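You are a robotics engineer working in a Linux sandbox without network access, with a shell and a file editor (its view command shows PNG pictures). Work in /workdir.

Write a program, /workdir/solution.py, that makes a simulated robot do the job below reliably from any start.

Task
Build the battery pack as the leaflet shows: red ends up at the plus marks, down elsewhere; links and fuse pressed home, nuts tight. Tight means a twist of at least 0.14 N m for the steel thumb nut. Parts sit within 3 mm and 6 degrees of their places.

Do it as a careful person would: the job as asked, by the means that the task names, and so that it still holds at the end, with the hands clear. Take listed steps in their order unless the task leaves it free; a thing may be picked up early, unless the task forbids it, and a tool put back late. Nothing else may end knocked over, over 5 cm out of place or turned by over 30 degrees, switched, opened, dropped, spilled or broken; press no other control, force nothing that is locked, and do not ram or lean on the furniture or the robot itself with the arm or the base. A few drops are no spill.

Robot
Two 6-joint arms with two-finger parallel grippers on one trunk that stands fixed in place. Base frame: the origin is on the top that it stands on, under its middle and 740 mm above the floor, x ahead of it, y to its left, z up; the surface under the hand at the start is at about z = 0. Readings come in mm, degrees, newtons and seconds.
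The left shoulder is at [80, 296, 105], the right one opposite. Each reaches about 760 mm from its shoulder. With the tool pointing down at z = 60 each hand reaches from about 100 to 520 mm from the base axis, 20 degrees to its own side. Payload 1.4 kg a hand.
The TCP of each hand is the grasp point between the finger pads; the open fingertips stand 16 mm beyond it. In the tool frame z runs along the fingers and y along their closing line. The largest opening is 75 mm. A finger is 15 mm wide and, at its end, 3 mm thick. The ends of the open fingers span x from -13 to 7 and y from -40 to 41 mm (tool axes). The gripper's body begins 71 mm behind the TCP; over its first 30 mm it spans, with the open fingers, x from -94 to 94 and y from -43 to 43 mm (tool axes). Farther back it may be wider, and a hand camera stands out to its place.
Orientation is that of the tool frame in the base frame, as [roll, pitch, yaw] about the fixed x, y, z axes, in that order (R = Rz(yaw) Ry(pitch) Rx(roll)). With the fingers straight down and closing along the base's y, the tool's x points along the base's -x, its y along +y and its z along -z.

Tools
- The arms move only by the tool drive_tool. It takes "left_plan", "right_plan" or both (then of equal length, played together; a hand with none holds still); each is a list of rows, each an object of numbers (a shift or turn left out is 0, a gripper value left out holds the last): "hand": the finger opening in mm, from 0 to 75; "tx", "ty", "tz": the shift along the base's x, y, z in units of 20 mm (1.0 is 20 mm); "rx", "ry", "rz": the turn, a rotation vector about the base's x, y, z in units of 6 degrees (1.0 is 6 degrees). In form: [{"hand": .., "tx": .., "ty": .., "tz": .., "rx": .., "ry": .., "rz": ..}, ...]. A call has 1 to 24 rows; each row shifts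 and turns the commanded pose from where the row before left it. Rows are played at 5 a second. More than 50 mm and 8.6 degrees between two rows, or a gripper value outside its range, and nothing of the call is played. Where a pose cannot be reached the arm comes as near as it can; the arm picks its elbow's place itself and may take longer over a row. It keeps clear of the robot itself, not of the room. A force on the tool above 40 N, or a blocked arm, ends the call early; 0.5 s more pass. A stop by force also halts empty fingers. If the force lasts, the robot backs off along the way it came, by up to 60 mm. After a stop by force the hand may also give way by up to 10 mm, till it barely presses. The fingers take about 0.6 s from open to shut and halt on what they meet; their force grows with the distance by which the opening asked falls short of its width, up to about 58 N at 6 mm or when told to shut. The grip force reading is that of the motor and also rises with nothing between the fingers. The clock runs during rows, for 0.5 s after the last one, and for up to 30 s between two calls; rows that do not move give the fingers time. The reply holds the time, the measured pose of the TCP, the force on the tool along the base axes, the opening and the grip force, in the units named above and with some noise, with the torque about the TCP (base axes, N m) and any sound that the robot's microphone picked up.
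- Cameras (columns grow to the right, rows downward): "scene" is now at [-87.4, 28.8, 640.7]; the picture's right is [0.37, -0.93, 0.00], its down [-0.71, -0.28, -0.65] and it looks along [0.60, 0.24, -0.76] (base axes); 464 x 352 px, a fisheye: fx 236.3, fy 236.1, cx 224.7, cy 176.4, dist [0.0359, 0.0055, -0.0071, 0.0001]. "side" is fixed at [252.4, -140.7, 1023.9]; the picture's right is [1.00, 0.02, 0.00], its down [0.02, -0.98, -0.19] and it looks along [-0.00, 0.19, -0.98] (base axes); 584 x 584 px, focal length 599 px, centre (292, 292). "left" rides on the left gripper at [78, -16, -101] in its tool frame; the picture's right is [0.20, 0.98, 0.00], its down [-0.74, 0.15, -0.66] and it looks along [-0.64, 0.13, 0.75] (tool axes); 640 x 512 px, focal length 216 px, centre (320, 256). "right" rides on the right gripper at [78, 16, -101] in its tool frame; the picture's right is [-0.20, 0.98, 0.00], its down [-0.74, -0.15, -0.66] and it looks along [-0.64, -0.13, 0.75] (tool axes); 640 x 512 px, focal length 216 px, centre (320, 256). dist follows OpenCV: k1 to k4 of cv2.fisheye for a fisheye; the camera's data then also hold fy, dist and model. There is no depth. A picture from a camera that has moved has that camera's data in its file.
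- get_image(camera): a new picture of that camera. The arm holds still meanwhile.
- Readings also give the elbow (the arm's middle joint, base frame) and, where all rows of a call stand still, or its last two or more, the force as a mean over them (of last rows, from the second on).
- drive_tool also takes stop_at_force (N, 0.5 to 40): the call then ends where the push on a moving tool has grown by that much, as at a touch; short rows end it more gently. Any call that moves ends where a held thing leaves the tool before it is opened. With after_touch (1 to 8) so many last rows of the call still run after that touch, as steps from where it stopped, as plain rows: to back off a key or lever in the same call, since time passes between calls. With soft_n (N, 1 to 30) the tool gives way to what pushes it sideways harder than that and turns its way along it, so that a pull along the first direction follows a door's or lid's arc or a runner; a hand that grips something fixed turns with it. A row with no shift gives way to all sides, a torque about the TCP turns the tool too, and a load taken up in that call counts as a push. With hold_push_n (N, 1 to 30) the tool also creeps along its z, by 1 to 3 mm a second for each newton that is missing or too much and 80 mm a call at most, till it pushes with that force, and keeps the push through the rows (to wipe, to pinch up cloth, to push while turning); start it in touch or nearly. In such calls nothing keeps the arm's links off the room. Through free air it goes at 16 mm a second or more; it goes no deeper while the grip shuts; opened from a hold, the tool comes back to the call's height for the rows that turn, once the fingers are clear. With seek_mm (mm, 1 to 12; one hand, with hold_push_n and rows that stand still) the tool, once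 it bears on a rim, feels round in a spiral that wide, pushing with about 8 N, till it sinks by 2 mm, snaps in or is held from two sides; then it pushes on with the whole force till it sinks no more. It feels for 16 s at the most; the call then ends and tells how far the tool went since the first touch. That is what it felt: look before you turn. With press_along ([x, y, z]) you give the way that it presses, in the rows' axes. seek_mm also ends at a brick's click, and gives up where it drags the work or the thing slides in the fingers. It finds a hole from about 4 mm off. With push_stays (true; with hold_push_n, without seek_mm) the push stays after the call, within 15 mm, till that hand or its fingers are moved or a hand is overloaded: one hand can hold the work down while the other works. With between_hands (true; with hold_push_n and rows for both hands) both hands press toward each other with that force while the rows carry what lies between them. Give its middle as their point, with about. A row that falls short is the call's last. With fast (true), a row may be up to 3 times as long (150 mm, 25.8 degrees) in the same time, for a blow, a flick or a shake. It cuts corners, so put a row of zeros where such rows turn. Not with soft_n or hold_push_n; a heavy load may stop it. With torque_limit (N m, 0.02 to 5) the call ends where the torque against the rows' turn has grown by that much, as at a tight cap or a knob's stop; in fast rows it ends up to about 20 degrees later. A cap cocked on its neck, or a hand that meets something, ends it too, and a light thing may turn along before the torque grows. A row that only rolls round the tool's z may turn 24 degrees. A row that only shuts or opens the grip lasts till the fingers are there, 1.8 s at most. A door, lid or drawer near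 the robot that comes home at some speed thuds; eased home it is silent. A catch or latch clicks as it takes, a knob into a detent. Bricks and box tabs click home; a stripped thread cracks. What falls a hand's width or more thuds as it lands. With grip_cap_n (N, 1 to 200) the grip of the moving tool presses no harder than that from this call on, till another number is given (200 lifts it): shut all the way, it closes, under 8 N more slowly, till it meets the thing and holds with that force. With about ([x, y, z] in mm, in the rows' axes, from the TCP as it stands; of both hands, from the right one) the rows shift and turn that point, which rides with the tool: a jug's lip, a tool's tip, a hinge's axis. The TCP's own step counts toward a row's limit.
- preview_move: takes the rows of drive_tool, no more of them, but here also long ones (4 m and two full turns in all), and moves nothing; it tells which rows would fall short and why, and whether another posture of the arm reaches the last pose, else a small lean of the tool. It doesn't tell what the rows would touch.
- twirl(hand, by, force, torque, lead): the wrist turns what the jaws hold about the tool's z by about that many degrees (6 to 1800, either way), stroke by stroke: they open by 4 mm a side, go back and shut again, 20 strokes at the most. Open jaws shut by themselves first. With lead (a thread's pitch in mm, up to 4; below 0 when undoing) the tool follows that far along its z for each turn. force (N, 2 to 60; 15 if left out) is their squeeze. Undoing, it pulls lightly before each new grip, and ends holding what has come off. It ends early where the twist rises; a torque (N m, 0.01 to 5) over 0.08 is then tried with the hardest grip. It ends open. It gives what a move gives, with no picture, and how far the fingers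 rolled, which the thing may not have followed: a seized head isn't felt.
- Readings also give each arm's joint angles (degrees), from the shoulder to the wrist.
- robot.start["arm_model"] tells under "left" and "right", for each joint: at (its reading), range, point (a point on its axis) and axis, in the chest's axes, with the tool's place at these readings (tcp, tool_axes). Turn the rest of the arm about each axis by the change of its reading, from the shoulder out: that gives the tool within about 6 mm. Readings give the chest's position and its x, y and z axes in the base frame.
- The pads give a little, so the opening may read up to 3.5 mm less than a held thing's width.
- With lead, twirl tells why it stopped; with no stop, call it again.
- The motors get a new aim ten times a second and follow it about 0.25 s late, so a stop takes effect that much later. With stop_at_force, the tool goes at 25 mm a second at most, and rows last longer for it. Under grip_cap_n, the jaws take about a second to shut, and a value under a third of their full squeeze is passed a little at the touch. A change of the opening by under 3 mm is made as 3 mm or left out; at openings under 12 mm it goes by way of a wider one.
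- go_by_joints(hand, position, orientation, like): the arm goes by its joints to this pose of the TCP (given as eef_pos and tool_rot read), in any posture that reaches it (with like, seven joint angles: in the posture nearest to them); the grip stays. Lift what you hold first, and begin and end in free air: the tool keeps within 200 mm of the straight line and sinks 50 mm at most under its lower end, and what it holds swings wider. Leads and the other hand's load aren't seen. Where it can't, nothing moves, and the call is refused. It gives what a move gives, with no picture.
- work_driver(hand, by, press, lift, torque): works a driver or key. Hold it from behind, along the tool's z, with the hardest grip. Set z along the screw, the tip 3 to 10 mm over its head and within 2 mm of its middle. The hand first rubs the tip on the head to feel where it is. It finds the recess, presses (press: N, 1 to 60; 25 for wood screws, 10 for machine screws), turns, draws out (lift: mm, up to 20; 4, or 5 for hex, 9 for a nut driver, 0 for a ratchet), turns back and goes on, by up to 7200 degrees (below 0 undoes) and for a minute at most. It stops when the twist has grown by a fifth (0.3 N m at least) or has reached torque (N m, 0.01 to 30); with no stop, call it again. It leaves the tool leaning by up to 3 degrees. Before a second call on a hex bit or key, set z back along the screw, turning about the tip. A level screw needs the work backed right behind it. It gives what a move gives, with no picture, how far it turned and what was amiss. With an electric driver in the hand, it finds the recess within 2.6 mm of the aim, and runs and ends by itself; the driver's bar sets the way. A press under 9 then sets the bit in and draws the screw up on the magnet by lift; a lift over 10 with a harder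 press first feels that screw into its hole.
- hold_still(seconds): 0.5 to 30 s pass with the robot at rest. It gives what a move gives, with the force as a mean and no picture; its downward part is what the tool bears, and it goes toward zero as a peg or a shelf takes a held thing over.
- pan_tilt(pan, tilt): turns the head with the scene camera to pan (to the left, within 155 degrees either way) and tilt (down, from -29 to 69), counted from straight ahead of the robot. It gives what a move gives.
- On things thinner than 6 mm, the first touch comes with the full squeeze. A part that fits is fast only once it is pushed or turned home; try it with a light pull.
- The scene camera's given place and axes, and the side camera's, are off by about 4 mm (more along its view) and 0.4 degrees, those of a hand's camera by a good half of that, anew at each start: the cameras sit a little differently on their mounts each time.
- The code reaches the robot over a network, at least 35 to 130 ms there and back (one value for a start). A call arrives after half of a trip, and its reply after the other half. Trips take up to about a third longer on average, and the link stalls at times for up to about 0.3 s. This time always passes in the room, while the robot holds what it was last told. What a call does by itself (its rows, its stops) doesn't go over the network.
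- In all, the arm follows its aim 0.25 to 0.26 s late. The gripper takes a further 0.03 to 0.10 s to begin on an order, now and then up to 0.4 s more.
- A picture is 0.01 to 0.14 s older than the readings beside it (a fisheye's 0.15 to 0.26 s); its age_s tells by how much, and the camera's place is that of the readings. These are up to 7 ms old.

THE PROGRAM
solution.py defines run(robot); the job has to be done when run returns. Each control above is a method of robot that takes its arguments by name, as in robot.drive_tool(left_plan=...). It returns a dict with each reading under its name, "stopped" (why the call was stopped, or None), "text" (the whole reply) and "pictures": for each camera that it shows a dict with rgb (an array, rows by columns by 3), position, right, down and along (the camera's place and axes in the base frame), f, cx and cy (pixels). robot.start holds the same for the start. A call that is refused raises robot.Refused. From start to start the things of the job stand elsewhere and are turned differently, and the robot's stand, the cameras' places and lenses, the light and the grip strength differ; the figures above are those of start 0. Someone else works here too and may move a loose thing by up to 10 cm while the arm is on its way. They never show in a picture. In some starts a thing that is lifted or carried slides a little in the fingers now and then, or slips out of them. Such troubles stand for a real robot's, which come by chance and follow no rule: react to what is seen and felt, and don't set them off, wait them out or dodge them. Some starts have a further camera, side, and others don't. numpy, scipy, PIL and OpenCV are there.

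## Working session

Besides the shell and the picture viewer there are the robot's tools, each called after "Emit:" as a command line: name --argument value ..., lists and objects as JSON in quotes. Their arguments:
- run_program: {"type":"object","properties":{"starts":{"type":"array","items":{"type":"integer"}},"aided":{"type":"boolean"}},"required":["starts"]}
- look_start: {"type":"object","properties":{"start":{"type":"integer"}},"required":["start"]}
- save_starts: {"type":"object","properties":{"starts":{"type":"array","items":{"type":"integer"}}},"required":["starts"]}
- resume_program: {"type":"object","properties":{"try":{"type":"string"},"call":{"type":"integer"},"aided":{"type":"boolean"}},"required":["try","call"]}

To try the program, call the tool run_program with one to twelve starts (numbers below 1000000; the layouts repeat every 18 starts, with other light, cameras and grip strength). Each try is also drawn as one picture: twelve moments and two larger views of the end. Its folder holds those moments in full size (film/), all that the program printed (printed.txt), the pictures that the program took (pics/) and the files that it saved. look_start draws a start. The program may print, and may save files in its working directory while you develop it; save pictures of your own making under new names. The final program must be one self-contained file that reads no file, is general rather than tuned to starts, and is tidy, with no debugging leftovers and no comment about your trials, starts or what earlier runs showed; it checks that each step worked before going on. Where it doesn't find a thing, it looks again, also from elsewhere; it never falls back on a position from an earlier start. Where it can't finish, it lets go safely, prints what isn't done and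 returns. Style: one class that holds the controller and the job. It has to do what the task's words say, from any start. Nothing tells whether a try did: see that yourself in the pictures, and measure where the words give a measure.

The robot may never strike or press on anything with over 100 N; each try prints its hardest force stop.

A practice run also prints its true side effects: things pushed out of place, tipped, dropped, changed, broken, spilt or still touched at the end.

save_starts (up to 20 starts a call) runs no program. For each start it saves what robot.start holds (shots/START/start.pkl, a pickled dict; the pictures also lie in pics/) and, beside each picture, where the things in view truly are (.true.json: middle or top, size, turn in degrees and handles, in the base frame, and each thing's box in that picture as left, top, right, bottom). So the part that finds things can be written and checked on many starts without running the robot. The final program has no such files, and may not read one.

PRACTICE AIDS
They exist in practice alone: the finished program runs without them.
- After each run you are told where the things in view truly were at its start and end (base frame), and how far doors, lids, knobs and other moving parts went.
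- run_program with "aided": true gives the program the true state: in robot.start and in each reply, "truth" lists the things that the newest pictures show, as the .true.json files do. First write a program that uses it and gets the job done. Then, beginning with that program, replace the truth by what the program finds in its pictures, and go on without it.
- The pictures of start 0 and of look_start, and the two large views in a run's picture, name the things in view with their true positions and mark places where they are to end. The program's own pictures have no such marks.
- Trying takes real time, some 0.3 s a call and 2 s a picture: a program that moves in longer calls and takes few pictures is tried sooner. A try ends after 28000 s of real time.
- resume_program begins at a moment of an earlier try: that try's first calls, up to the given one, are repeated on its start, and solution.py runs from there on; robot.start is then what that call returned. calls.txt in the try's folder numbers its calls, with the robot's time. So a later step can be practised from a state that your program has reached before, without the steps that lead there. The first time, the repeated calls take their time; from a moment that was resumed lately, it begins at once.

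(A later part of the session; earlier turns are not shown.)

```bash
cd /workdir && cat src/b2_things.py src/d_grips.py
```

```text
# ---------------------------------------------------------------- the workplace and the parts

SEATS = [(x, y) for x in (18, -18) for y in (42, 14, -14, -42)]
ROWS, STUDS = (42, 14, -14, -42), (72, -72)
PLATE_TOP, BASE_TOP, SEAT_FLOOR, SHOULDER, STUD_TOP = 10.0, 27.0, 17.2, 74.0, 104.5
MARK_X, FUSE_Y = 34.5, -38.0
PLUS_LAYOUT = [(x > 0) == (y in (14, -42)) for x, y in SEATS]


def base_shape(plus):
    """The pack's base in its fixture, with a red or white mark beside each seat."""
    return shape(
        [box(42, 85, (PLATE_TOP, BASE_TOP), "black", 5)] + [spot(x, y, 9.4, BASE_TOP, "pit") for x, y in SEATS]
        + [spot(np.sign(x) * MARK_X, y, 5.4, BASE_TOP, "red" if red else "mark") for (x, y), red in zip(SEATS, plus)]
        + [box(sorted((s * 43.2, s * 50.6)), 50.6, (PLATE_TOP, 20), "rail", 1) for s in (-1, 1)]
        + [box(24.8, sorted((s * 86.1, s * 93.6)), (PLATE_TOP, 20), "rail", 1) for s in (-1, 1)], 3)


FIXTURE = [
    shape([box((-129.6, 109.4), 269.5, (6.9, 9.9), "plate", 6), box((-129, 109), 269, (0, 7), "shade", edges=False)], 5),
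    shape([box((-102.1, 82.1), (162.8, 247.2), (PLATE_TOP, 22), "black", 4)], 4),
    shape([box((-93, -71), (y - 7, y + 7), (PLATE_TOP, 18), "black", 1) for y in (-130, -168, -206, -244)]
          + [box((-2, 10), (-245, -219), (PLATE_TOP, 18), "black", 1)], 2.5)]
FITTINGS = [
    shape([solid for y in STUDS for solid in (rod(0, y, 5.2, (BASE_TOP, SHOULDER), "steel", False),
                                              rod(0, y, 2.5, (SHOULDER, STUD_TOP), "steel", False))]),
    shape([rod(x, y, 2, (PLATE_TOP, 16), "steel", False) for x in (24, -20) for y in (-136, -176)]),
    shape([box(x, (y - 2.8, y + 2.8), (PLATE_TOP, 17.9), "black", edges=False)
           for x in ((63.5, 96.5), (-116, -68)) for y in (-49.2, 49.2)])]
TABLE = shape([box((-400, 400), (-900, 595), (-30, 0), "mat", edges=False)])
ROOM = [shape([box((52, 420), (268, 600), (335, 520), "paper", edges=False)]),
        shape([box((390, 420), 900, (0, 900), "paper", edges=False)]),
        shape([box((-90, 60), (-565, -372), (0, 35), "yellow", edges=False)]),
        shape([box((-330, 400), (-900, -610), (0, 70), "green", edges=False)])]
LEAFLET = shape([box((0, 6), 215, (0, 320), "paper", edges=False)])
STAND = shape([rod(0, 0, 52, (0, 30), "hand", False), rod(0, 0, 34, (30, 700), "hand", False)]
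              + [box((24, 96), (y - 105, y + 105), (0, 22), "hand", edges=False) for y in (-300, 300)]
              + [rod(60, y, 42, (22, 90), "hand", False) for y in (-300, 300)])

SHAPES = {
    "cell": shape([rod(0, 0, 9, (0, 56), "cell"), rod(0, 0, 9, (56, 63.5), "red"),
                   rod(0, 0, 4, (63.5, 65), "steel", False)], 2),
    "holder": shape([box(29.9, 82, (0.2, 8), "white", 3)] + [spot(x, y, 9.5, 8, "shade") for x, y in SEATS]
                    + [spot(0, y, 2.9, 8, "shade") for y in STUDS]
                    + [patch(5.2, (y - 3.2, y + 3.2), 8, "shade") for y in ROWS], 2.5),
    "link": shape([box(23.6, 6.2, (0.3, 9.7), "orange", 0.5), box(4.8, 2.9, (-7.9, 0.4), "orange")], 1.5),
    "spacer": shape([rod(0, 0, 5.5, (0, 14), "black")], 1.2),
    "board": shape([box(20, 82, (0, 1.6), "green", 1), box(4, (FUSE_Y - 10, FUSE_Y + 10), (1.6, 9.6), "black"),
                    box((-1.5, 13.7), (41.6, 50.6), (1.6, 10.3), "yellow"),
                    box(12.6, 14.6, (1.6, 13.6), "fins", edges=False)], 2),
    "nut": shape([rod(0, 0, 9.4, (5, 14), "steel"), rod(0, 0, 6, (0, 5), "steel"), spot(0, 0, 2.3, 14, "black")], 1.2),
    "fuse": shape([box(9.2, 2.7, (0, 11.1), "fuse"), box(2.3, 2.15, (-7.2, 0), "fuse"),
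                   box(8.2, 0.5, (-7, 0), "steel", edges=False)], 1)}
# How a kind goes into its place: from what height it comes straight down, at what height above its place it
# meets the rim, how far below that it is surely inside, the pushes that seat it, and how far the tool may lean.
FITS = {kind: SimpleNamespace(rise=rise, entry=entry, bite=bite, pushes=pushes, lean=lean)
        for kind, rise, entry, bite, pushes, lean in (
    ("cell", 72, 9.8, 1.8, (12, 20, 28), 36), ("holder", 40, 30.5, 1.8, (10, 18, 26), 36),
    ("link", 28, 7.5, 1.8, (21, 30, 30), 26), ("spacer", 32, 22.5, 1.8, (5, 12), 46), ("board", 24, 8.5, 1.8, (6, 12), 36),
    ("nut", 16, 6.9, 1.1, (5,), 16), ("fuse", 24, 7.2, 1.8, (21, 30, 30), 26))}
PITCH, SNUG, TIGHT = 0.8, 0.15, 0.25
NEEDED = {"cell": 8, "holder": 1, "link": 4, "spacer": 2, "board": 1, "nut": 2, "fuse": 1}


# ---------------------------------------------------------------- the gripper

TIP, FINGER_FRONT, OPEN = 16.0, 7.0, 74.0


def finger_back(z):
    return np.interp(z, [-58, -50, -36, -18, -5, 8, 13, 16], [-94, -75, -52, -34, -22.5, -10.8, -7, -3])


def finger_thickness(z):
    return np.interp(z, [-55, -30, -12, 16], [22, 15, 7.6, 2.8])


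@functools.lru_cache(maxsize=None)
def gripper_shape(width):
    """The gripper as a camera sees it, a little oversize."""
    solids = [box((-94, 8), 45, (-100, -64), "hand", edges=False), rod(-44, 0, 31, (-200, -100), "hand", False)]
    levels = [-64, -52, -40, -29, -19, -10, -3, 3, 8, 12, 16.5]
    for low, high in zip(levels, levels[1:]):
        for side in (-1, 1):
            span = sorted((side * (width / 2 + 0.2), side * (width / 2 + finger_thickness(low) + 0.5)))
            solids.append(box((finger_back(low), FINGER_FRONT + 0.5), span, (low, high), "hand", edges=False))
    return shape(solids)


@functools.lru_cache(maxsize=None)
def gripper_balls(hand, width):
    """Balls that fill the gripper and its camera: centres in the tool frame, and radii."""
    balls, z = [], TIP - 1.6
    while z > -62:
        radius = finger_thickness(z) / 2
        back, front = finger_back(z) + 1.2 * radius, FINGER_FRONT - radius
        for x in np.linspace(back, front, int((front - back) / (1.7 * radius)) + 2):
            balls += [(x, side * (width / 2 + radius), z, radius + 0.04 * (TIP - 2 - z)) for side in (-1, 1)]
        z -= 1.6 * radius
    balls += [(x, y, -82, 23) for x in (-78, -54, -31, -8) for y in (-29, 0, 29)]
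    balls += [(-44, 0, z, 36) for z in (-115, -145, -175)] + [(x, (x + 44) / 8 * MIRROR[hand], -120, 13) for x in (0, 20, 40, 60)]
    balls += [(-90, y, -57, 6.5) for y in np.linspace(-1, 1, 9) * max(42, width / 2 + 16)] + [(86, y * MIRROR[hand], -112, 20) for y in (5, 27)]
    balls = np.array(balls)
    return balls[:, :3], balls[:, 3]


ARM_RADII = np.array([42.0] * 6 + [50] + [40] * 5 + [44, 40, 38, 42, 38, 40, 38])


def arm_balls(centres, lines):
    """Centres of balls along the links of an arm; see ARM_RADII. The forearm and the wrist are cranked."""
    shoulder, elbow, knuckle, wrist = (centres[..., k, None, :] for k in (1, 2, 3, 4))
    shares, hinge = np.arange(6)[:, None] / 6, lines[..., 2, None, :]
    crank, outward = np.cross(unit(knuckle - elbow), hinge), np.cross(unit(wrist - knuckle), hinge)
    forearm = elbow + shares * (knuckle - elbow) + np.array([0, 44, 38, 28, 18, 9])[:, None] * crank
    return np.concatenate([shoulder + shares * (elbow - shoulder), forearm, knuckle, (knuckle + wrist) / 2, wrist,
                           wrist + 56 * outward, wrist + 76 * outward, (knuckle + wrist) / 2 + 48 * outward,
                           knuckle + 22 * outward], -2)


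# ---------------------------------------------------------------- ways to hold parts and to put them down

# Each hold: the axis along which the fingers close, the middle and half size of the zone that they
# pinch, and how much it is disliked.
HOLDS = {"cell": [((0, 1, 0), (0, 0, z), (3, 9, 9.5), cost) for z, cost in ((10, 0), (32, 0.2), (53, 0))],
         "holder": [((1, 0, 0), (0, 0, 4), (30, 8, 4), 0)],
         "link": [((1, 0, 0), (0, 0, 5), (23.8, 6, 4.7), 0), ((0, 1, 0), (0, 0, 5), (6, 6.4, 4.7), 0)]
         + [((0, 0, side), (17, 0, 5), (6, 6, 5), 0.6) for side in (-1, 1)],
         "spacer": [((0, 1, 0), (0, 0, 9), (2.5, 5.5, 5), 0)],
         "board": [((1, 0, 0), (0, 0, 8), (12.6, 8, 5), 0), ((0, 1, 0), (0, 0, 8), (8, 14.6, 5), 1),
                   ((1, 0, 0), (0, FUSE_Y, 6), (4, 8, 3.6), 4), ((1, 0, 0), (6.1, 46.1, 6.3), (7.6, 4.5, 4), 5)],
         "nut": [((0, 1, 0), (0, 0, 9.5), (3, 9.5, 4.5), 0)],
         "fuse": [((1, 0, 0), (0, 0, 6), (9.3, 2.7, 5), 0), ((0, 1, 0), (0, 0, 7.5), (6, 2.7, 3.6), 0),
                  ((1, 0, 0), (0, 0, -1), (9.3, 2.7, 5), 0.5)]
         + [((0, 0, side), (0, 0, 2), (5, 2.2, 9.2), 1) for side in (-1, 1)]}
GRIP_ANGLES = [angle for angle in range(0, 360, 5) if angle % 10 == 0 or 30 < angle % 90 < 60]
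LOWEST_TIP = {"board": 4.0, "spacer": 3.5, "nut": 4.0, "link": 2.5, "fuse": 4.0}
# How a kind may be put down, and by how many degrees it may still lean when it is let go.
RELAY_RESTS = {"cell": [(SIDEWAYS, 0), (UPRIGHT, 0)], "link": [(SIDEWAYS, 20)], "fuse": [(SIDEWAYS, 0)],
               "nut": [(UPRIGHT, 20), (SIDEWAYS, 20)], "spacer": [(UPRIGHT, 20)]}
PASSED, LATCHED = ("cell", "link", "fuse"), ("link", "fuse")
PAD = np.array([(x, 0, z) for z in np.arange(-9.5, TIP) for x in np.arange(5.5, finger_back(z), -1)])
PAD_MIDDLE = np.array([0.0, 0.0, 6.0])
IN_PADS = np.array([1, 0, 1, 0, 1, 0])
MOST_OFF = np.array([(-7, -2, -6, -14, -5, -22), (9, 2, 1, 14, 5, 22)])
PICK_GAP, RELEASE_GAP, HOVER, DROP, RELAY_COST, PASSING_COST = 9.0, 6.0, 32.0, 2.0, 3.5, 2.0


@functools.lru_cache(maxsize=None)
def symmetries(kind):
    turns = [spin(z=angle) for angle in range(0, 360, 15 if SHAPES[kind].round.all() else 180 + 180 * (kind == "board"))]
    return np.array(turns + [shift(z=14) @ UPSIDE_DOWN @ each for each in turns if kind == "spacer"])


def make_grip(kind, hold, usual, number, off=np.zeros(6)):
    """A grip that departs by a twist from a usual pose of the tool in the part's frame, or None if it is none.

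    The hand comes at the pose "approach"; its closing pads square the part up, which gives "tool".
    """
    closing, middle, half, cost = hold
    width, area = 2 * abs(np.dot(closing, half)), np.prod(2 * np.array(half)[np.abs(closing) < 1])
    pivot = pose(middle, usual[:3, :3])
    tool = pivot @ untwist(off * IN_PADS) @ inverse(pivot) @ usual
    approach = pivot @ untwist(off * (1 - IN_PADS)) @ inverse(pivot) @ tool
    share = (np.abs(apply(tool, PAD) - middle) <= half).all(1).sum() / area
    if share < (0.18 if off.any() else 0.3):
        return None
    for frame, gap in ((tool, RELEASE_GAP), (approach, PICK_GAP - 2)):
        jaws, sizes = gripper_balls("left", round(width + gap))
        if (distance_to(SHAPES[kind], apply(frame, jaws)) < sizes).any():
            return None
    return SimpleNamespace(tool=tool, approach=approach, width=width, cost=cost + 0.5 / share + np.hypot(off[3], off[5]) / 10,
                           hold=hold, usual=usual, number=number, off=off)


@functools.lru_cache(maxsize=None)
def grips(kind):
    """The usual ways to grip a kind, numbered."""
    form, found = SHAPES[kind], []
    balls, radii = gripper_balls("left", 0)
    tips = balls[:, 2] > -25
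    for hold, angle in itertools.product(HOLDS[kind], GRIP_ANGLES):
        closing, middle = hold[:2]
        across = np.abs(closing) < 1
        for side in (1, -1) if kind == "board" else (1,):
            way = turn(np.multiply(closing, angle)) @ (-UP if across[2] else np.eye(3)[1])
            rotation = axes(way, np.cross(np.multiply(closing, side), way))
            at = middle - rotation @ PAD_MIDDLE
            for down in np.vstack([np.eye(3)[across], -np.eye(3)[across]]):
                floor = -LOWEST_TIP.get(kind, 1.3) if down[2] < 0 else (form.points @ down).max() - 1.3
                if down @ way > 0.45:
                    at = at - down * max(0, ((at + balls[tips] @ rotation.T) @ down + radii[tips]).max() - floor)
            found += filter(None, [make_grip(kind, hold, pose(at, rotation), len(found))])
    return found


def jostled(kind, ways, count, scale, random):
    """Up to so many grips that sit a little otherwise than these."""
    ways = ways * (count // len(ways) + 1)
    steps = scale * (MOST_OFF[1] - MOST_OFF[0]) * random.uniform(-0.5, 0.5, (len(ways), 6))
    return list(filter(None, [make_grip(kind, way.hold, way.usual, way.number, np.clip(way.off + step, *MOST_OFF))
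                              for way, step in zip(ways, steps)]))


def present_grip(part):
    """The way in which a hand holds this part, as a list of one grip."""
    return [SimpleNamespace(approach=inverse(part.in_hand), width=part.grip.width, cost=0.0, number=0)]


def holds(width, grip):
    """Whether shut fingers that read this opening have a part between them in this grip."""
    return max(1.5, grip.width - 4.5) < width < grip.width + 2


def approach_gaps(tools, width, other_width):
    """Clearance of a gripper that comes to these poses along its fingers from a shut one at the origin."""
    gaps, other = np.full(len(tools), 6.0), [(gripper_shape(round(other_width)), np.eye(4))]
    for opening, back in ((PICK_GAP, 0), (0, 0), (PICK_GAP, 12), (PICK_GAP, 30)):
        centres, radii = gripper_balls("left", round(width + opening))
        live = gaps > 0
        gaps[live] = np.minimum(gaps[live], clearance(apply(tools[live], centres - back * UP), radii + 4 * (radii > 12), other, 6.0))
    return gaps


def passing_costs(giving, takings, taking_width):
    """What it costs to pass a part from one grip to tools at these poses in its frame; infinite where they collide."""
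    tools, gaps = inverse(giving.tool) @ takings, np.zeros(len(takings))
    facing = tools[:, 2, 2] < 0.5
    gaps[facing] = approach_gaps(tools[facing], taking_width, giving.width)
    gaps[gaps > 0] = np.minimum(gaps[gaps > 0], approach_gaps(inverse(tools[gaps > 0]), giving.width, taking_width))
    return np.where(gaps > 0.5, PASSING_COST + 3 / (np.abs(gaps) + 0.5), np.inf)


@functools.lru_cache(maxsize=None)
def costs_to_pass(kind, number):
    """What it costs at least, from each grip of a kind, to pass the part to the grip of this number."""
    taking, turns = grips(kind)[number], symmetries(kind)
    takings = turns[::len(turns) // 8 or 1] @ taking.tool
    return np.array([passing_costs(giving, takings, taking.width).min() for giving in grips(kind)])


def squared_up(kind, frame):
    """A round part's pose, rolled about its own axis so that its x axis is level."""
    if not SHAPES[kind].round.all():
        return frame
    return pose(frame[:3, 3], axes(frame[:3, 2], np.cross(UP, frame[:3, 2]) if abs(frame[2, 2]) < 0.99 else (1, 0, 0)))


def lower_end(form, frame):
    """The middle of the side of a shape that faces down at this pose, in the shape's frame."""
    return middle_of(form) - frame[2, :3] * (form.most - form.least) / 2


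@functools.lru_cache(maxsize=None)
def relay_poses(kind):
    """Poses in which a part may be put down in order to grip it anew.

    A part that is let go leaning falls into the pose that "falls" names.
    """
    form, plate, frames, falls = SHAPES[kind], FIXTURE[0], [], []
    fixed = [(other, np.eye(4)) for other in [base_shape(PLUS_LAYOUT)] + FIXTURE[1:] + FITTINGS]
    spots = grid((165, 12), (330, 23), 0) - (75, 0, 0)
    for rest, lean in RELAY_RESTS.get(kind, [(UPRIGHT, 0)]):
        for heading in range(0, 360, 20):
            flat, leaning = (spin(z=heading) @ spin(x=angle) @ rest @ pose(-middle_of(form)) for angle in (0, lean))
            flat, leaning = (moved(frame, (0, 0, -apply(frame, form.points)[:, 2].min())) for frame in (flat, leaning))
            if heading == 0 or not (form.round.all() and rest is UPRIGHT):
                points = spots[:, None] + apply(flat, form.points[::len(form.points) // 40])
                off = (np.abs(points - middle_of(plate)) - (plate.most - plate.least) / 2)[..., :2].max(2)
                lifts = np.where(off.max(1) < -10, PLATE_TOP, 0)[:, None] * UP
                free = clearance(points + lifts[:, None], np.zeros(points.shape[1]), fixed) > 12
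                places = (spots + lifts)[free & ((off.max(1) < -10) | (off.min(1) > 14))]
                indices = list(range(len(frames), len(frames) + len(places)))
                frames, falls = frames + [moved(flat, at) for at in places], falls + indices
            if lean:
                frames, falls = frames + [moved(leaning, at) for at in places], falls + indices
    return SimpleNamespace(frames=np.array(frames), falls=np.array(falls))


def floor_gap(tools):
    """How far the corners of the gripper's body and its camera stay above the plate and the mat."""
    gaps = []
    for *centre, radius in ((-90, -42, -57, 6.5), (-90, 42, -57, 6.5), (86, -27, -112, 23), (86, 27, -112, 23)):
        points = (tools @ [*centre, 1])[:, :3]
        gaps.append(np.minimum(points[:, 2], distance_to(FIXTURE[0], points)) - radius)
    return np.min(gaps, axis=0)
```

```bash
cd /workdir && cat src/c2_find.py
```

```text
# ---------------------------------------------------------------- finding parts

WORK_LOW, WORK_HIGH = np.array([-390.0, -560, 0]), np.array([300.0, 580, 125])
LEVELS = (0.0, PLATE_TOP, 18.0, 22.0)
SIDEWAYS, UPSIDE_DOWN, UPRIGHT = spin(x=90), spin(x=180), np.eye(4)
LEANING = [spin(x=52), spin(x=130), spin(y=28) @ SIDEWAYS, spin(y=-28) @ SIDEWAYS]


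def looks(paint, anchor, size, rests, slack):
    """How a kind is searched for: the paint, place and size of a telling blob, and its ways to lie.

    A part that seems within slack degrees of lying flat is also tried flat.
    """
    return SimpleNamespace(paint=paint, anchor=np.array(anchor, float), size=size, rests=rests, slack=slack)


LOOKS = {"holder": looks("white", (0, 0, 6), (35, 150), [UPRIGHT], 8),
         "board": looks("green", (0, 0, 2), (20, 120), [UPRIGHT, spin(y=25), spin(y=-25)], 8),
         "cell": looks("red", (0, 0, 60), (5, 26), [UPRIGHT, SIDEWAYS, UPSIDE_DOWN], 15),
         "link": looks("orange", (0, 0, 4), (9, 45), [SIDEWAYS, UPSIDE_DOWN, UPRIGHT] + LEANING, 15),
         "fuse": looks("fuse", (0, 0, 4), (6, 24), [SIDEWAYS, UPSIDE_DOWN] + LEANING, 20),
         "spacer": looks("black", (0, 0, 7), (7, 20), [UPRIGHT, SIDEWAYS], 25),
         "nut": looks("steel", (0, 0, 9), (7, 26), [UPRIGHT, SIDEWAYS, UPSIDE_DOWN], 20)}


def middle_of(form):
    return (form.least + form.most) / 2


def ways_to_lie(kind, step):
    upright_rod = [SHAPES[kind].round.all() and abs(rest[2, 2]) > 0.99 for rest in LOOKS[kind].rests]
    return np.array([spin(z=heading) @ rest for rest, any_heading in zip(LOOKS[kind].rests, upright_rod)
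                     for heading in ([0] if any_heading else range(0, 360, step))])


def paint_map(view):
    """The paint of each pixel; the view also gets the slope of its brightness."""
    if not hasattr(view, "paints"):
        colours = view.image / view.gain.astype(np.float32)
        view.paints = classify(colours)
        level = cv2.GaussianBlur(np.log(colours[..., 0] + colours[..., 1] + 30), (0, 0), 0.9)
        view.slope = np.dstack(np.gradient(level)[::-1])
    return view.paints


def corners(solid):
    if not solid.round:
        return np.array(list(itertools.product(*zip(solid.low, solid.high))))
    ring = np.exp(2j * np.pi * np.arange(10) / 10) * (solid.high[0] - solid.low[0]) / 1.92
    middle = (solid.low + solid.high) / 2
    return np.vstack([np.c_[middle[0] + ring.real, middle[1] + ring.imag, np.full(10, z)]
                      for z in (solid.low[2], solid.high[2])])


def known_map(view, bodies, paint):
    """Where the bodies cover the view: their range in each pixel, and the pixels that may have this paint."""
    reach, explained = np.full(view.image.shape[:2], 1e5, np.float32), np.zeros(view.image.shape[:2], np.uint8)
    kin = {"black": ("black", "pit", "shade", "hand", "fins", "white", "green"), "white": ("white", "paper"),
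           "steel": tuple(PAINT), "red": ("red", "orange"), "orange": ("red", "orange")}.get(paint, (paint,))
    eye, drawn = view.frame[:3, 3], []
    for form, frame in bodies:
        for solid in form.solids:
            points = apply(frame, corners(solid))
            if ((points - eye) @ view.frame[:3, 2]).min() > 8:
                hull = cv2.convexHull(np.round(pixels(view, points)).astype(np.int32))
                drawn.append((np.linalg.norm(points.mean(0) - eye), hull, solid.paint))
    for distance, hull, own in sorted(drawn, key=lambda entry: -entry[0]):
        cv2.fillConvexPoly(reach, hull, float(distance))
        if own in kin:
            cv2.fillConvexPoly(explained, hull, 1)
    return reach, cv2.dilate(explained, np.ones((5, 5) if paint == "steel" else (3, 3))) > 0


def steel_map(view):
    """Pixels that may show steel: grey ones on the mat and uneven ones on the smooth plate."""
    places = np.dstack(np.meshgrid(*map(np.arange, view.image.shape[1::-1])))
    plate, inner, outer = FIXTURE[0], True, False
    for height in (0, PLATE_TOP):
        off = (np.abs(on_level(view, places, height) - middle_of(plate)) - (plate.most - plate.least) / 2)[..., :2].max(2)
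        inner, outer = (off < -3) & inner | (height == 0), (off < 2.5) | outer
    grey = np.isin(paint_map(view), [CODE["plate"], CODE["white"]])
    return grey & np.where(inner, np.linalg.norm(view.slope, axis=2) > 0.028, ~outer)


def evidence(view, bodies, paint):
    """The blobs of a paint that no known body explains, as a map and as a list of centres and sizes."""
    reach, explained = known_map(view, bodies + view.own, paint)
    mask = ((steel_map(view) if paint == "steel" else paint_map(view) == CODE[paint]) & ~explained).astype(np.uint8)
    if paint in ("steel", "green", "white"):
        mask = cv2.morphologyEx(mask, cv2.MORPH_CLOSE, np.ones((7, 7)))
    outlines = [line for line in cv2.findContours(mask, cv2.RETR_EXTERNAL, cv2.CHAIN_APPROX_SIMPLE)[0]
                if cv2.contourArea(line) > 4]
    filled = cv2.drawContours(np.zeros_like(mask), outlines, -1, 1, cv2.FILLED)
    moments = [cv2.moments(line) for line in outlines]
    return SimpleNamespace(view=view, reach=reach, explained=explained, gaps={},
                           depth=cv2.distanceTransform(filled, cv2.DIST_L2, 3),
                           blobs=[(m["m10"] / m["m00"], m["m01"] / m["m00"], m["m00"] ** 0.5 + 1) for m in moments])


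def lookup(proof, points):
    """Rows and columns of world points in a view, and whether the view should show them."""
    view = proof.view
    at = pixels(view, points)
    shown = in_picture(view, at, 1)
    column, row = np.moveaxis(np.where(shown[..., None], np.round(at), 0).astype(int), -1, 0)
    return row, column, shown & (proof.reach[row, column] > np.linalg.norm(points - view.frame[:3, 3], axis=-1) - 6)


def seeds(kind, proofs, free):
    """Places, best first, at which the rays through a kind's blobs meet in several views."""
    top = 32 if kind == "nut" else WORK_HIGH[2]
    heights, lines, (least, most) = np.arange(2.0, top, 2), [], LOOKS[kind].size
    for proof in proofs:
        view = proof.view
        for x, y, size in proof.blobs:
            line = on_level(view, np.tile((x, y), (len(heights), 1)), heights)
            depth = (line - view.frame[:3, 3]) @ view.frame[:3, 2]
            fits = (size * depth > least * view.f) & (size * depth < 1.4 * most * view.f)
            fits &= ((line > WORK_LOW) & (line < WORK_HIGH)).all(1)
            if fits.any():
                lines.append(np.where(fits[:, None], line, 1e4))
    if not lines:
        return
    lines = np.array(lines)
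    votes, hits, chances = np.zeros((3,) + lines.shape[:2])
    for proof in proofs:
        row, column, shown = lookup(proof, lines)
        depth = proof.depth[row, column]
        weight = shown * np.minimum(1, 250 / np.linalg.norm(lines - proof.view.frame[:3, 3], axis=2)) ** 3
        hits, chances = hits + shown * (depth > 0), chances + weight
        votes += weight * np.where(depth > 0, 1 + 0.08 * np.minimum(depth, 6), np.where(proof.explained[row, column], 0, -0.7))
    votes = np.where((hits >= 2) & (lines[..., 0] < 5e3), votes / (chances + 1), -9)
    best, found = votes.argmax(1), []
    for k in np.argsort(-votes.max(1)):
        point = lines[k, best[k]]
        if votes[k, best[k]] > 0.15 and all(np.linalg.norm(point - other) > 0.45 * most for other in found) and free(point):
            found.append(point)
            yield point


@functools.lru_cache(maxsize=None)
def probes(kind):
    """Points just under the skin of a kind, for each paint by which it is known."""
    form, found = SHAPES[kind], {}
    inset = form.points - np.clip(form.points - ((form.low + form.high) / 2)[form.owner], -0.5, 0.5)
    for paint in {form.paint[0], *np.intersect1d(form.paint, VIVID)}:
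        points = inset[(form.paint[form.owner] == paint) & form.bulky[form.owner]]
        found[paint] = points[np.random.default_rng(0).permutation(len(points))[:48 if paint == form.paint[0] else 12]]
    return found


def agreement(kind, proofs, frames, reach):
    """For each pose of a part, how near to its paints (within about reach mm) the views show it: 0 to 1.

    Of two poses that lie within the paint, the one that fills more of it counts for more.
    """
    merits, area = [], 0.0
    for paint, points in probes(kind).items():
        points, main = apply(frames, points), paint == SHAPES[kind].paint[0]
        for proof in proofs:
            view = proof.view
            if paint not in proof.gaps:
                alike = np.isin(view.paints, list(probes(kind)) if main else paint)
                proof.gaps[paint] = cv2.distanceTransform((~alike).astype(np.uint8), cv2.DIST_L2, 3)
            row, column, shown = lookup(proof, points)
            way = frames[0, :3, 3] - view.frame[:3, 3]
            gap = proof.gaps[paint][row, column] * np.linalg.norm(way) / view.f
            merits.append(np.where(shown, 1 / (1 + gap / reach), 0.65))
            if main:
                across = (points - points.mean(1, keepdims=True)) @ axes(way, (1, 0.1, 0))[:, :2]
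                area = area + np.sqrt(1 + np.abs(np.linalg.det(across.transpose(0, 2, 1) @ across)))
    return np.hstack(merits).mean(1) * (area / area.max()) ** (0 if SHAPES[kind].round.all() else 0.25)


def set_down(form, frame, count=1):
    """The pose raised or lowered so that the part stands on the nearest levels of the workplace."""
    lowest = apply(frame, form.points)[:, 2].min() - 0.15
    return [moved(frame, (0, 0, level - lowest)) for level in sorted(LEVELS, key=lambda level: abs(level - lowest))[:count]]


def poses_by_paint(kind, seed, proofs, flat, random):
    """Likely poses of a coloured part: its ways to lie at the seed are jostled, and the best live on."""
    form = SHAPES[kind]
    middle, size = pose(middle_of(form)), np.max(form.most - form.least)
    frames = pose(seed) @ ways_to_lie(kind, 15) @ pose(-LOOKS[kind].anchor)
    if flat:
        frames = np.array([low for frame in frames if np.abs(frame[2, :3]).max() > 0.99 for low in set_down(form, frame, 2)])
    frames = frames @ middle
    spread = np.array([2 + 0.15 * size, 2 + 0.15 * size, 0, 0, 0, 8] if flat else [2 + 0.1 * size] * 2 + [3, 8, 8, 8])
    for scale, survivors in zip(np.geomspace(1, 0.1, 9), (36, 24, 16, 12, 10, 8, 8, 6, 6)):
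        count = 800 // len(frames) + 1
        moves = scale * spread * random.normal(size=(count, 6)) * (random.random((count, 6)) < 0.6)
        moves[0] = 0
        tries = np.repeat(frames[:, None], count, 1)
        tries[..., :3, :3] = Rotation.from_rotvec(moves[:, 3:], degrees=True).as_matrix() @ tries[..., :3, :3]
        tries[..., :3, 3] += moves[:, :3]
        merit = agreement(kind, proofs, tries.reshape(-1, 4, 4) @ inverse(middle), 0.5 + 0.05 * scale * size)
        merit, kept = merit.reshape(len(frames), -1), []
        for k in np.argsort(-merit.max(1)):
            frame = tries[k, merit[k].argmax()]
            alike = [abs(frame[2, 3] - other[2, 3]) < 3.5 and apart(frame, other)[1] < 22 for other in kept]
            if len(kept) < survivors and not any(alike) and merit[k].max() > merit.max() - 0.3 * scale - 0.08:
                kept.append(frame)
        frames = np.array(kept)
    return list(frames @ inverse(middle)) if merit.max() > 0.45 else []


def poses_by_edges(kind, seed, views, others):
    """Likely poses of a steel part: where, lying flat near the seed, its edges meet most contrast."""
    form, steps, found = SHAPES[kind], grid((7.5, 11), (7.5, 11), 0), []
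    level = PLATE_TOP if distance_to(FIXTURE[0], np.array([[seed[0], seed[1], 8.0]]))[0] < 0 else 0.0
    for way in ways_to_lie(kind, 24):
        frame = set_down(form, pose((seed[0], seed[1], level + 8)) @ way @ pose(-LOOKS[kind].anchor))[0]
        contrast = []
        for view in views:
            edges = seen_edges(view, [(form, frame)], others)
            if len(edges.points):
                slope = sample(view.slope, pixels(view, edges.points + steps[:, None]))
                contrast.append(np.minimum(np.abs((slope * edges.normal).sum(2)), 0.07))
        if contrast:
            merit = np.hstack(contrast).mean(1)
            found.append((merit.max(), moved(frame, steps[merit.argmax()])))
    return [frame for merit, frame in sorted(found, key=lambda entry: -entry[0])[:3] if merit > 0.02]


def overlap(kind, frame, views, others):
    """How well the part's paints and those in the views cover each other: 0 to 1."""
    form = SHAPES[kind]
    counts = {paint: np.zeros(2) for paint in probes(kind)}
    for view in views:
        at = pixels(view, apply(frame, form.points))
        margin = 0.12 * np.ptp(at, axis=0).max() + 1
        low, high = np.maximum(at.min(0) - margin, 0), np.minimum(at.max(0) + margin, np.array(view.image.shape[1::-1]) - 1)
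        if (high - low).min() < 3:
            continue
        step = int(np.sqrt(np.prod(high - low) / 1500)) + 1
        places = np.dstack(np.meshgrid(*[np.arange(int(a), int(b), step) for a, b in zip(low, high)])).reshape(-1, 2)
        _, due, which = trace([(form, frame)] + others + view.own, view.frame[:3, 3], rays_of(view, places))
        seen, weight = paint_map(view)[places[:, 1], places[:, 0]], min(1, 500 / len(places))
        for paint in counts:
            steel = paint == CODE["steel"]
            own, shown = (which == 0) & (due == paint), np.isin(seen, [CODE["plate"], CODE["white"]] if steel else paint)
            stray = shown & (due != paint) & (due == CODE["mat"] if steel else PALETTE[due].sum(1) > 200)
            counts[paint] += weight * np.array([(own & shown).sum(), own.sum() + 0.5 * stray.sum()])
    return np.mean([hit / (total + 3) for hit, total in counts.values()])


def views_of(point, radius, views, bodies, count):
    """The views that best show a ball about a point: near, whole, unhidden and from different sides."""
    ranked, ball = [], point + radius * np.vstack([np.zeros(3), np.eye(3)[:2], -np.eye(3)[:2]])
    for view in views:
        ways = ball - view.frame[:3, 3]
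        ranges, inside = np.linalg.norm(ways, axis=1), in_picture(view, pixels(view, ball), 5)
        if inside[0]:
            shown = inside & (trace(bodies + view.own, view.frame[:3, 3], unit(ways))[0] > ranges - 12 - radius / 2)
            cost = (ways[0] @ view.frame[:3, 2] + 2 * ranges[0]) * (3 - 2 * shown.mean() + 0.3 * (not view.sure))
            ranked += [[cost, unit(ways[0]), view]] * bool(shown.any())
    chosen = []
    while ranked and len(chosen) < count:
        _, way, view = ranked.pop(int(np.argmin([entry[0] for entry in ranked])))
        chosen.append(view)
        for entry in ranked:
            entry[0] *= 1 + 0.6 * np.exp(-np.sum((entry[1] - way) ** 2) / 0.3 ** 2)
    return chosen


def level_doubt(frame, across, height, tilt, heading):
    """Covariance, in a body's own axes, of doubts that are given in the world's."""
    return carry_cover(doubt(across, across, height, tilt, tilt, heading), pose(rotation=frame[:3, :3]))


def laid_flat(kind, frame):
    """The pose made level, if the part is near to resting on a level surface; else None."""
    form = SHAPES[kind]
    for rest in LOOKS[kind].rests:
        up = rest[2, :3] * (np.sign(rest[2, :3] @ frame[2, :3]) if abs(rest[2, 2]) < 0.01 or kind == "spacer" else 1)
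        if form.round.all() and abs(rest[2, 2]) < 0.01:
            up = unit(frame[2, :3] * (1, 1, 0))
        if np.abs(rest[2, :3]).max() > 0.99 and up @ frame[2, :3] > np.cos(np.radians(LOOKS[kind].slack)):
            middle, lean = apply(frame, middle_of(form)), np.cross(frame[:3, :3] @ up, UP)
            level = pose(middle, turn(unit(lean) * np.degrees(np.arcsin(np.linalg.norm(lean))))) @ pose(-middle) @ frame
            flat = set_down(form, level)[0]
            return flat if apart(flat, level)[0] < 5 else None
    return None


def fit_resting(kind, frame, views, others, spans, flat):
    """Fits a part that lies about to the views: flat on a level, or else in any pose."""
    form = SHAPES[kind]
    cover = level_doubt(frame, 4, 0.15, 0.15, 8) if flat else doubt(4, 8)
    found = align(views, [(form, frame)], others, frame, cover, spans)
    found.flat, found.overlap = flat, overlap(kind, found.frame, views, others)
    found.merit = (found.score + found.overlap) / 2 + 0.03 * flat
    return found


def refit(kind, frame, near, far, views, others, random):
    """Fits a part to views within the doubt near; or within the doubt far, if it clearly fits better so."""
    form, fits = SHAPES[kind], []
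    tries = frame @ untwist(random.multivariate_normal(np.zeros(6), far, 500) * random.uniform(0.2, 2, (500, 1)))
    if kind in ("nut", "spacer"):
        start = best_shift(views[0], [(form, frame)], others, frame, twist(inverse(frame) @ tries) / 2, 1.5)
    else:
        screens = [body for body in others if body[0] is not TABLE and body[0] is not FIXTURE[0]]
        start = tries[agreement(kind, [evidence(view, screens, LOOKS[kind].paint) for view in views], tries, 1.0).argmax()]
    for cover, first, spans in ((near, frame, (4, 3, 2, 2)), (far, start, (7, 5, 4, 3, 2, 2))):
        fit = align(views, [(form, frame)], others, frame, cover, spans, first, 12)
        fit.merit, fit.far = (fit.score + overlap(kind, fit.frame, views, others)) / 2, cover is far
        fit.good = fit.count >= 12 and fit.score > 0.15 and fit.merit > 0.37
        fit.absent = fit.count >= 35 and fit.merit < 0.24
        fits.append(fit)
    return max(fits, key=lambda fit: fit.merit + fit.good - 0.08 * fit.far)


def best_fit(kind, frames, views, others, spans, allowed):
    """The best of the fits from these poses, each also tried flat; None if there is none."""
    form, fits = SHAPES[kind], []
    for frame in frames:
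        fits.append(fit_resting(kind, frame, views, others, spans, False))
        flat = laid_flat(kind, frame if np.abs(frame[2, :3]).max() > 0.9999 else fits[-1].frame)
        if flat is not None:
            fits.append(fit_resting(kind, flat, views, others, spans[1:], True))
    fits = [fit for fit in fits if fit.count > 25 and fit.overlap > 0.33 and allowed(apply(fit.frame, middle_of(form)))
            and -2.5 < clearance(apply(fit.frame, form.points)[None], np.zeros(len(form.points)), others)[0] < 9]
    return max(fits, key=lambda fit: fit.merit, default=None)


def search(kind, views, bodies, others, free, wanted, random):
    """Up to so many parts of a kind, beside the known bodies, that the views show."""
    proofs, form, found = [evidence(view, bodies, LOOKS[kind].paint) for view in views], SHAPES[kind], []

    def vacant(point):
        return free(point) and all(distance_to(form, apply(inverse(fit.frame), [point]))[0] > 3 for fit in found)

    for seed in itertools.islice(seeds(kind, proofs, vacant), wanted + 10):
        known = others + [(form, fit.frame) for fit in found]
        best = views_of(seed, min(35, np.max(form.most - form.least) / 2), views, known, 4)
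        if len(best) < 2:
            continue
        near, fit = [proof for proof in proofs if id(proof.view) in map(id, best)], None
        if kind == "nut":
            fit = best_fit(kind, poses_by_edges(kind, seed, best[:3], known), best, known, (3, 2, 2), vacant)
        for flat in (True, False):
            if kind != "nut" and (fit is None or fit.merit < 0.85):
                frames = poses_by_paint(kind, seed, near, flat, random)
                frames = sorted(frames, key=lambda frame: -overlap(kind, frame, best[:3], known))[:2]
                frames += [frame @ spin(z=180) for frame in frames[:1] if kind == "board"]
                other = best_fit(kind, frames, best, known, (5, 4, 3, 2, 2), vacant)
                fit = other if fit is None or other is not None and other.merit > fit.merit else fit
        if fit is not None and fit.merit > {"nut": 0.66, "spacer": 0.55}.get(kind, 0.45):
            found.append(fit)
        if sum(fit.merit > 0.7 for fit in found) >= wanted:
            break
    return sorted(found, key=lambda fit: -fit.merit)[:wanted]


def plus_marks(views, bodies):
    """For each seat, whether the views show a red plus mark beside it."""
    marks = np.array([(np.sign(x) * MARK_X, y, BASE_TOP + 0.1) for x, y in SEATS])
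    points, votes = (marks[:, None] + grid((2.6, 2), (2.6, 2), 0)).reshape(-1, 3), 0.0
    for view in views:
        at, ways = pixels(view, points), points - view.frame[:3, 3]
        ranges, colours = np.linalg.norm(ways, axis=1), sample(view.image, at) / view.gain
        shown = in_picture(view, at) & (trace(bodies + view.own, view.frame[:3, 3], unit(ways))[0] > ranges - 2)
        votes = votes + view.sure * shown * (0.8 * colours[:, 0] - colours[:, 1]) / ranges ** 2
    return list(votes.reshape(len(SEATS), -1).sum(1) > 0)


def leaflet_in(views):
    """The pose of the leaflet's stand, from the line where its paper meets the mat; None if unseen."""
    x, y = np.meshgrid(np.arange(136.0, 216, 2), np.arange(-300.0, 301, 10))
    points, paper = np.stack([x, y, 0 * x], -1), np.zeros(x.shape)
    for view in views:
        at = pixels(view, points)
        shown = in_picture(view, at)
        seen = paint_map(view)[tuple(np.where(shown[..., None], np.round(at), 0).astype(int)[..., ::-1].transpose(2, 0, 1))]
        paper += shown * (np.isin(seen, [CODE["white"], CODE["plate"]]) * 1.0 - (seen == CODE["mat"]))
    paper = np.clip(paper, -2, 2)
    tries = [(foot, slope, middle) for foot in range(142, 205, 2) for slope in np.linspace(-0.12, 0.12, 17)
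             for middle in range(-80, 81, 10)]
    merit = [(paper * (np.abs(y - middle) < 210) * (x > foot - slope * (y - middle))).sum() for foot, slope, middle in tries]
    foot, slope, middle = tries[int(np.argmax(merit))]
    return shift(foot - 1, middle) @ spin(z=np.degrees(slope)) @ spin(y=14) if max(merit) > 300 else None
```

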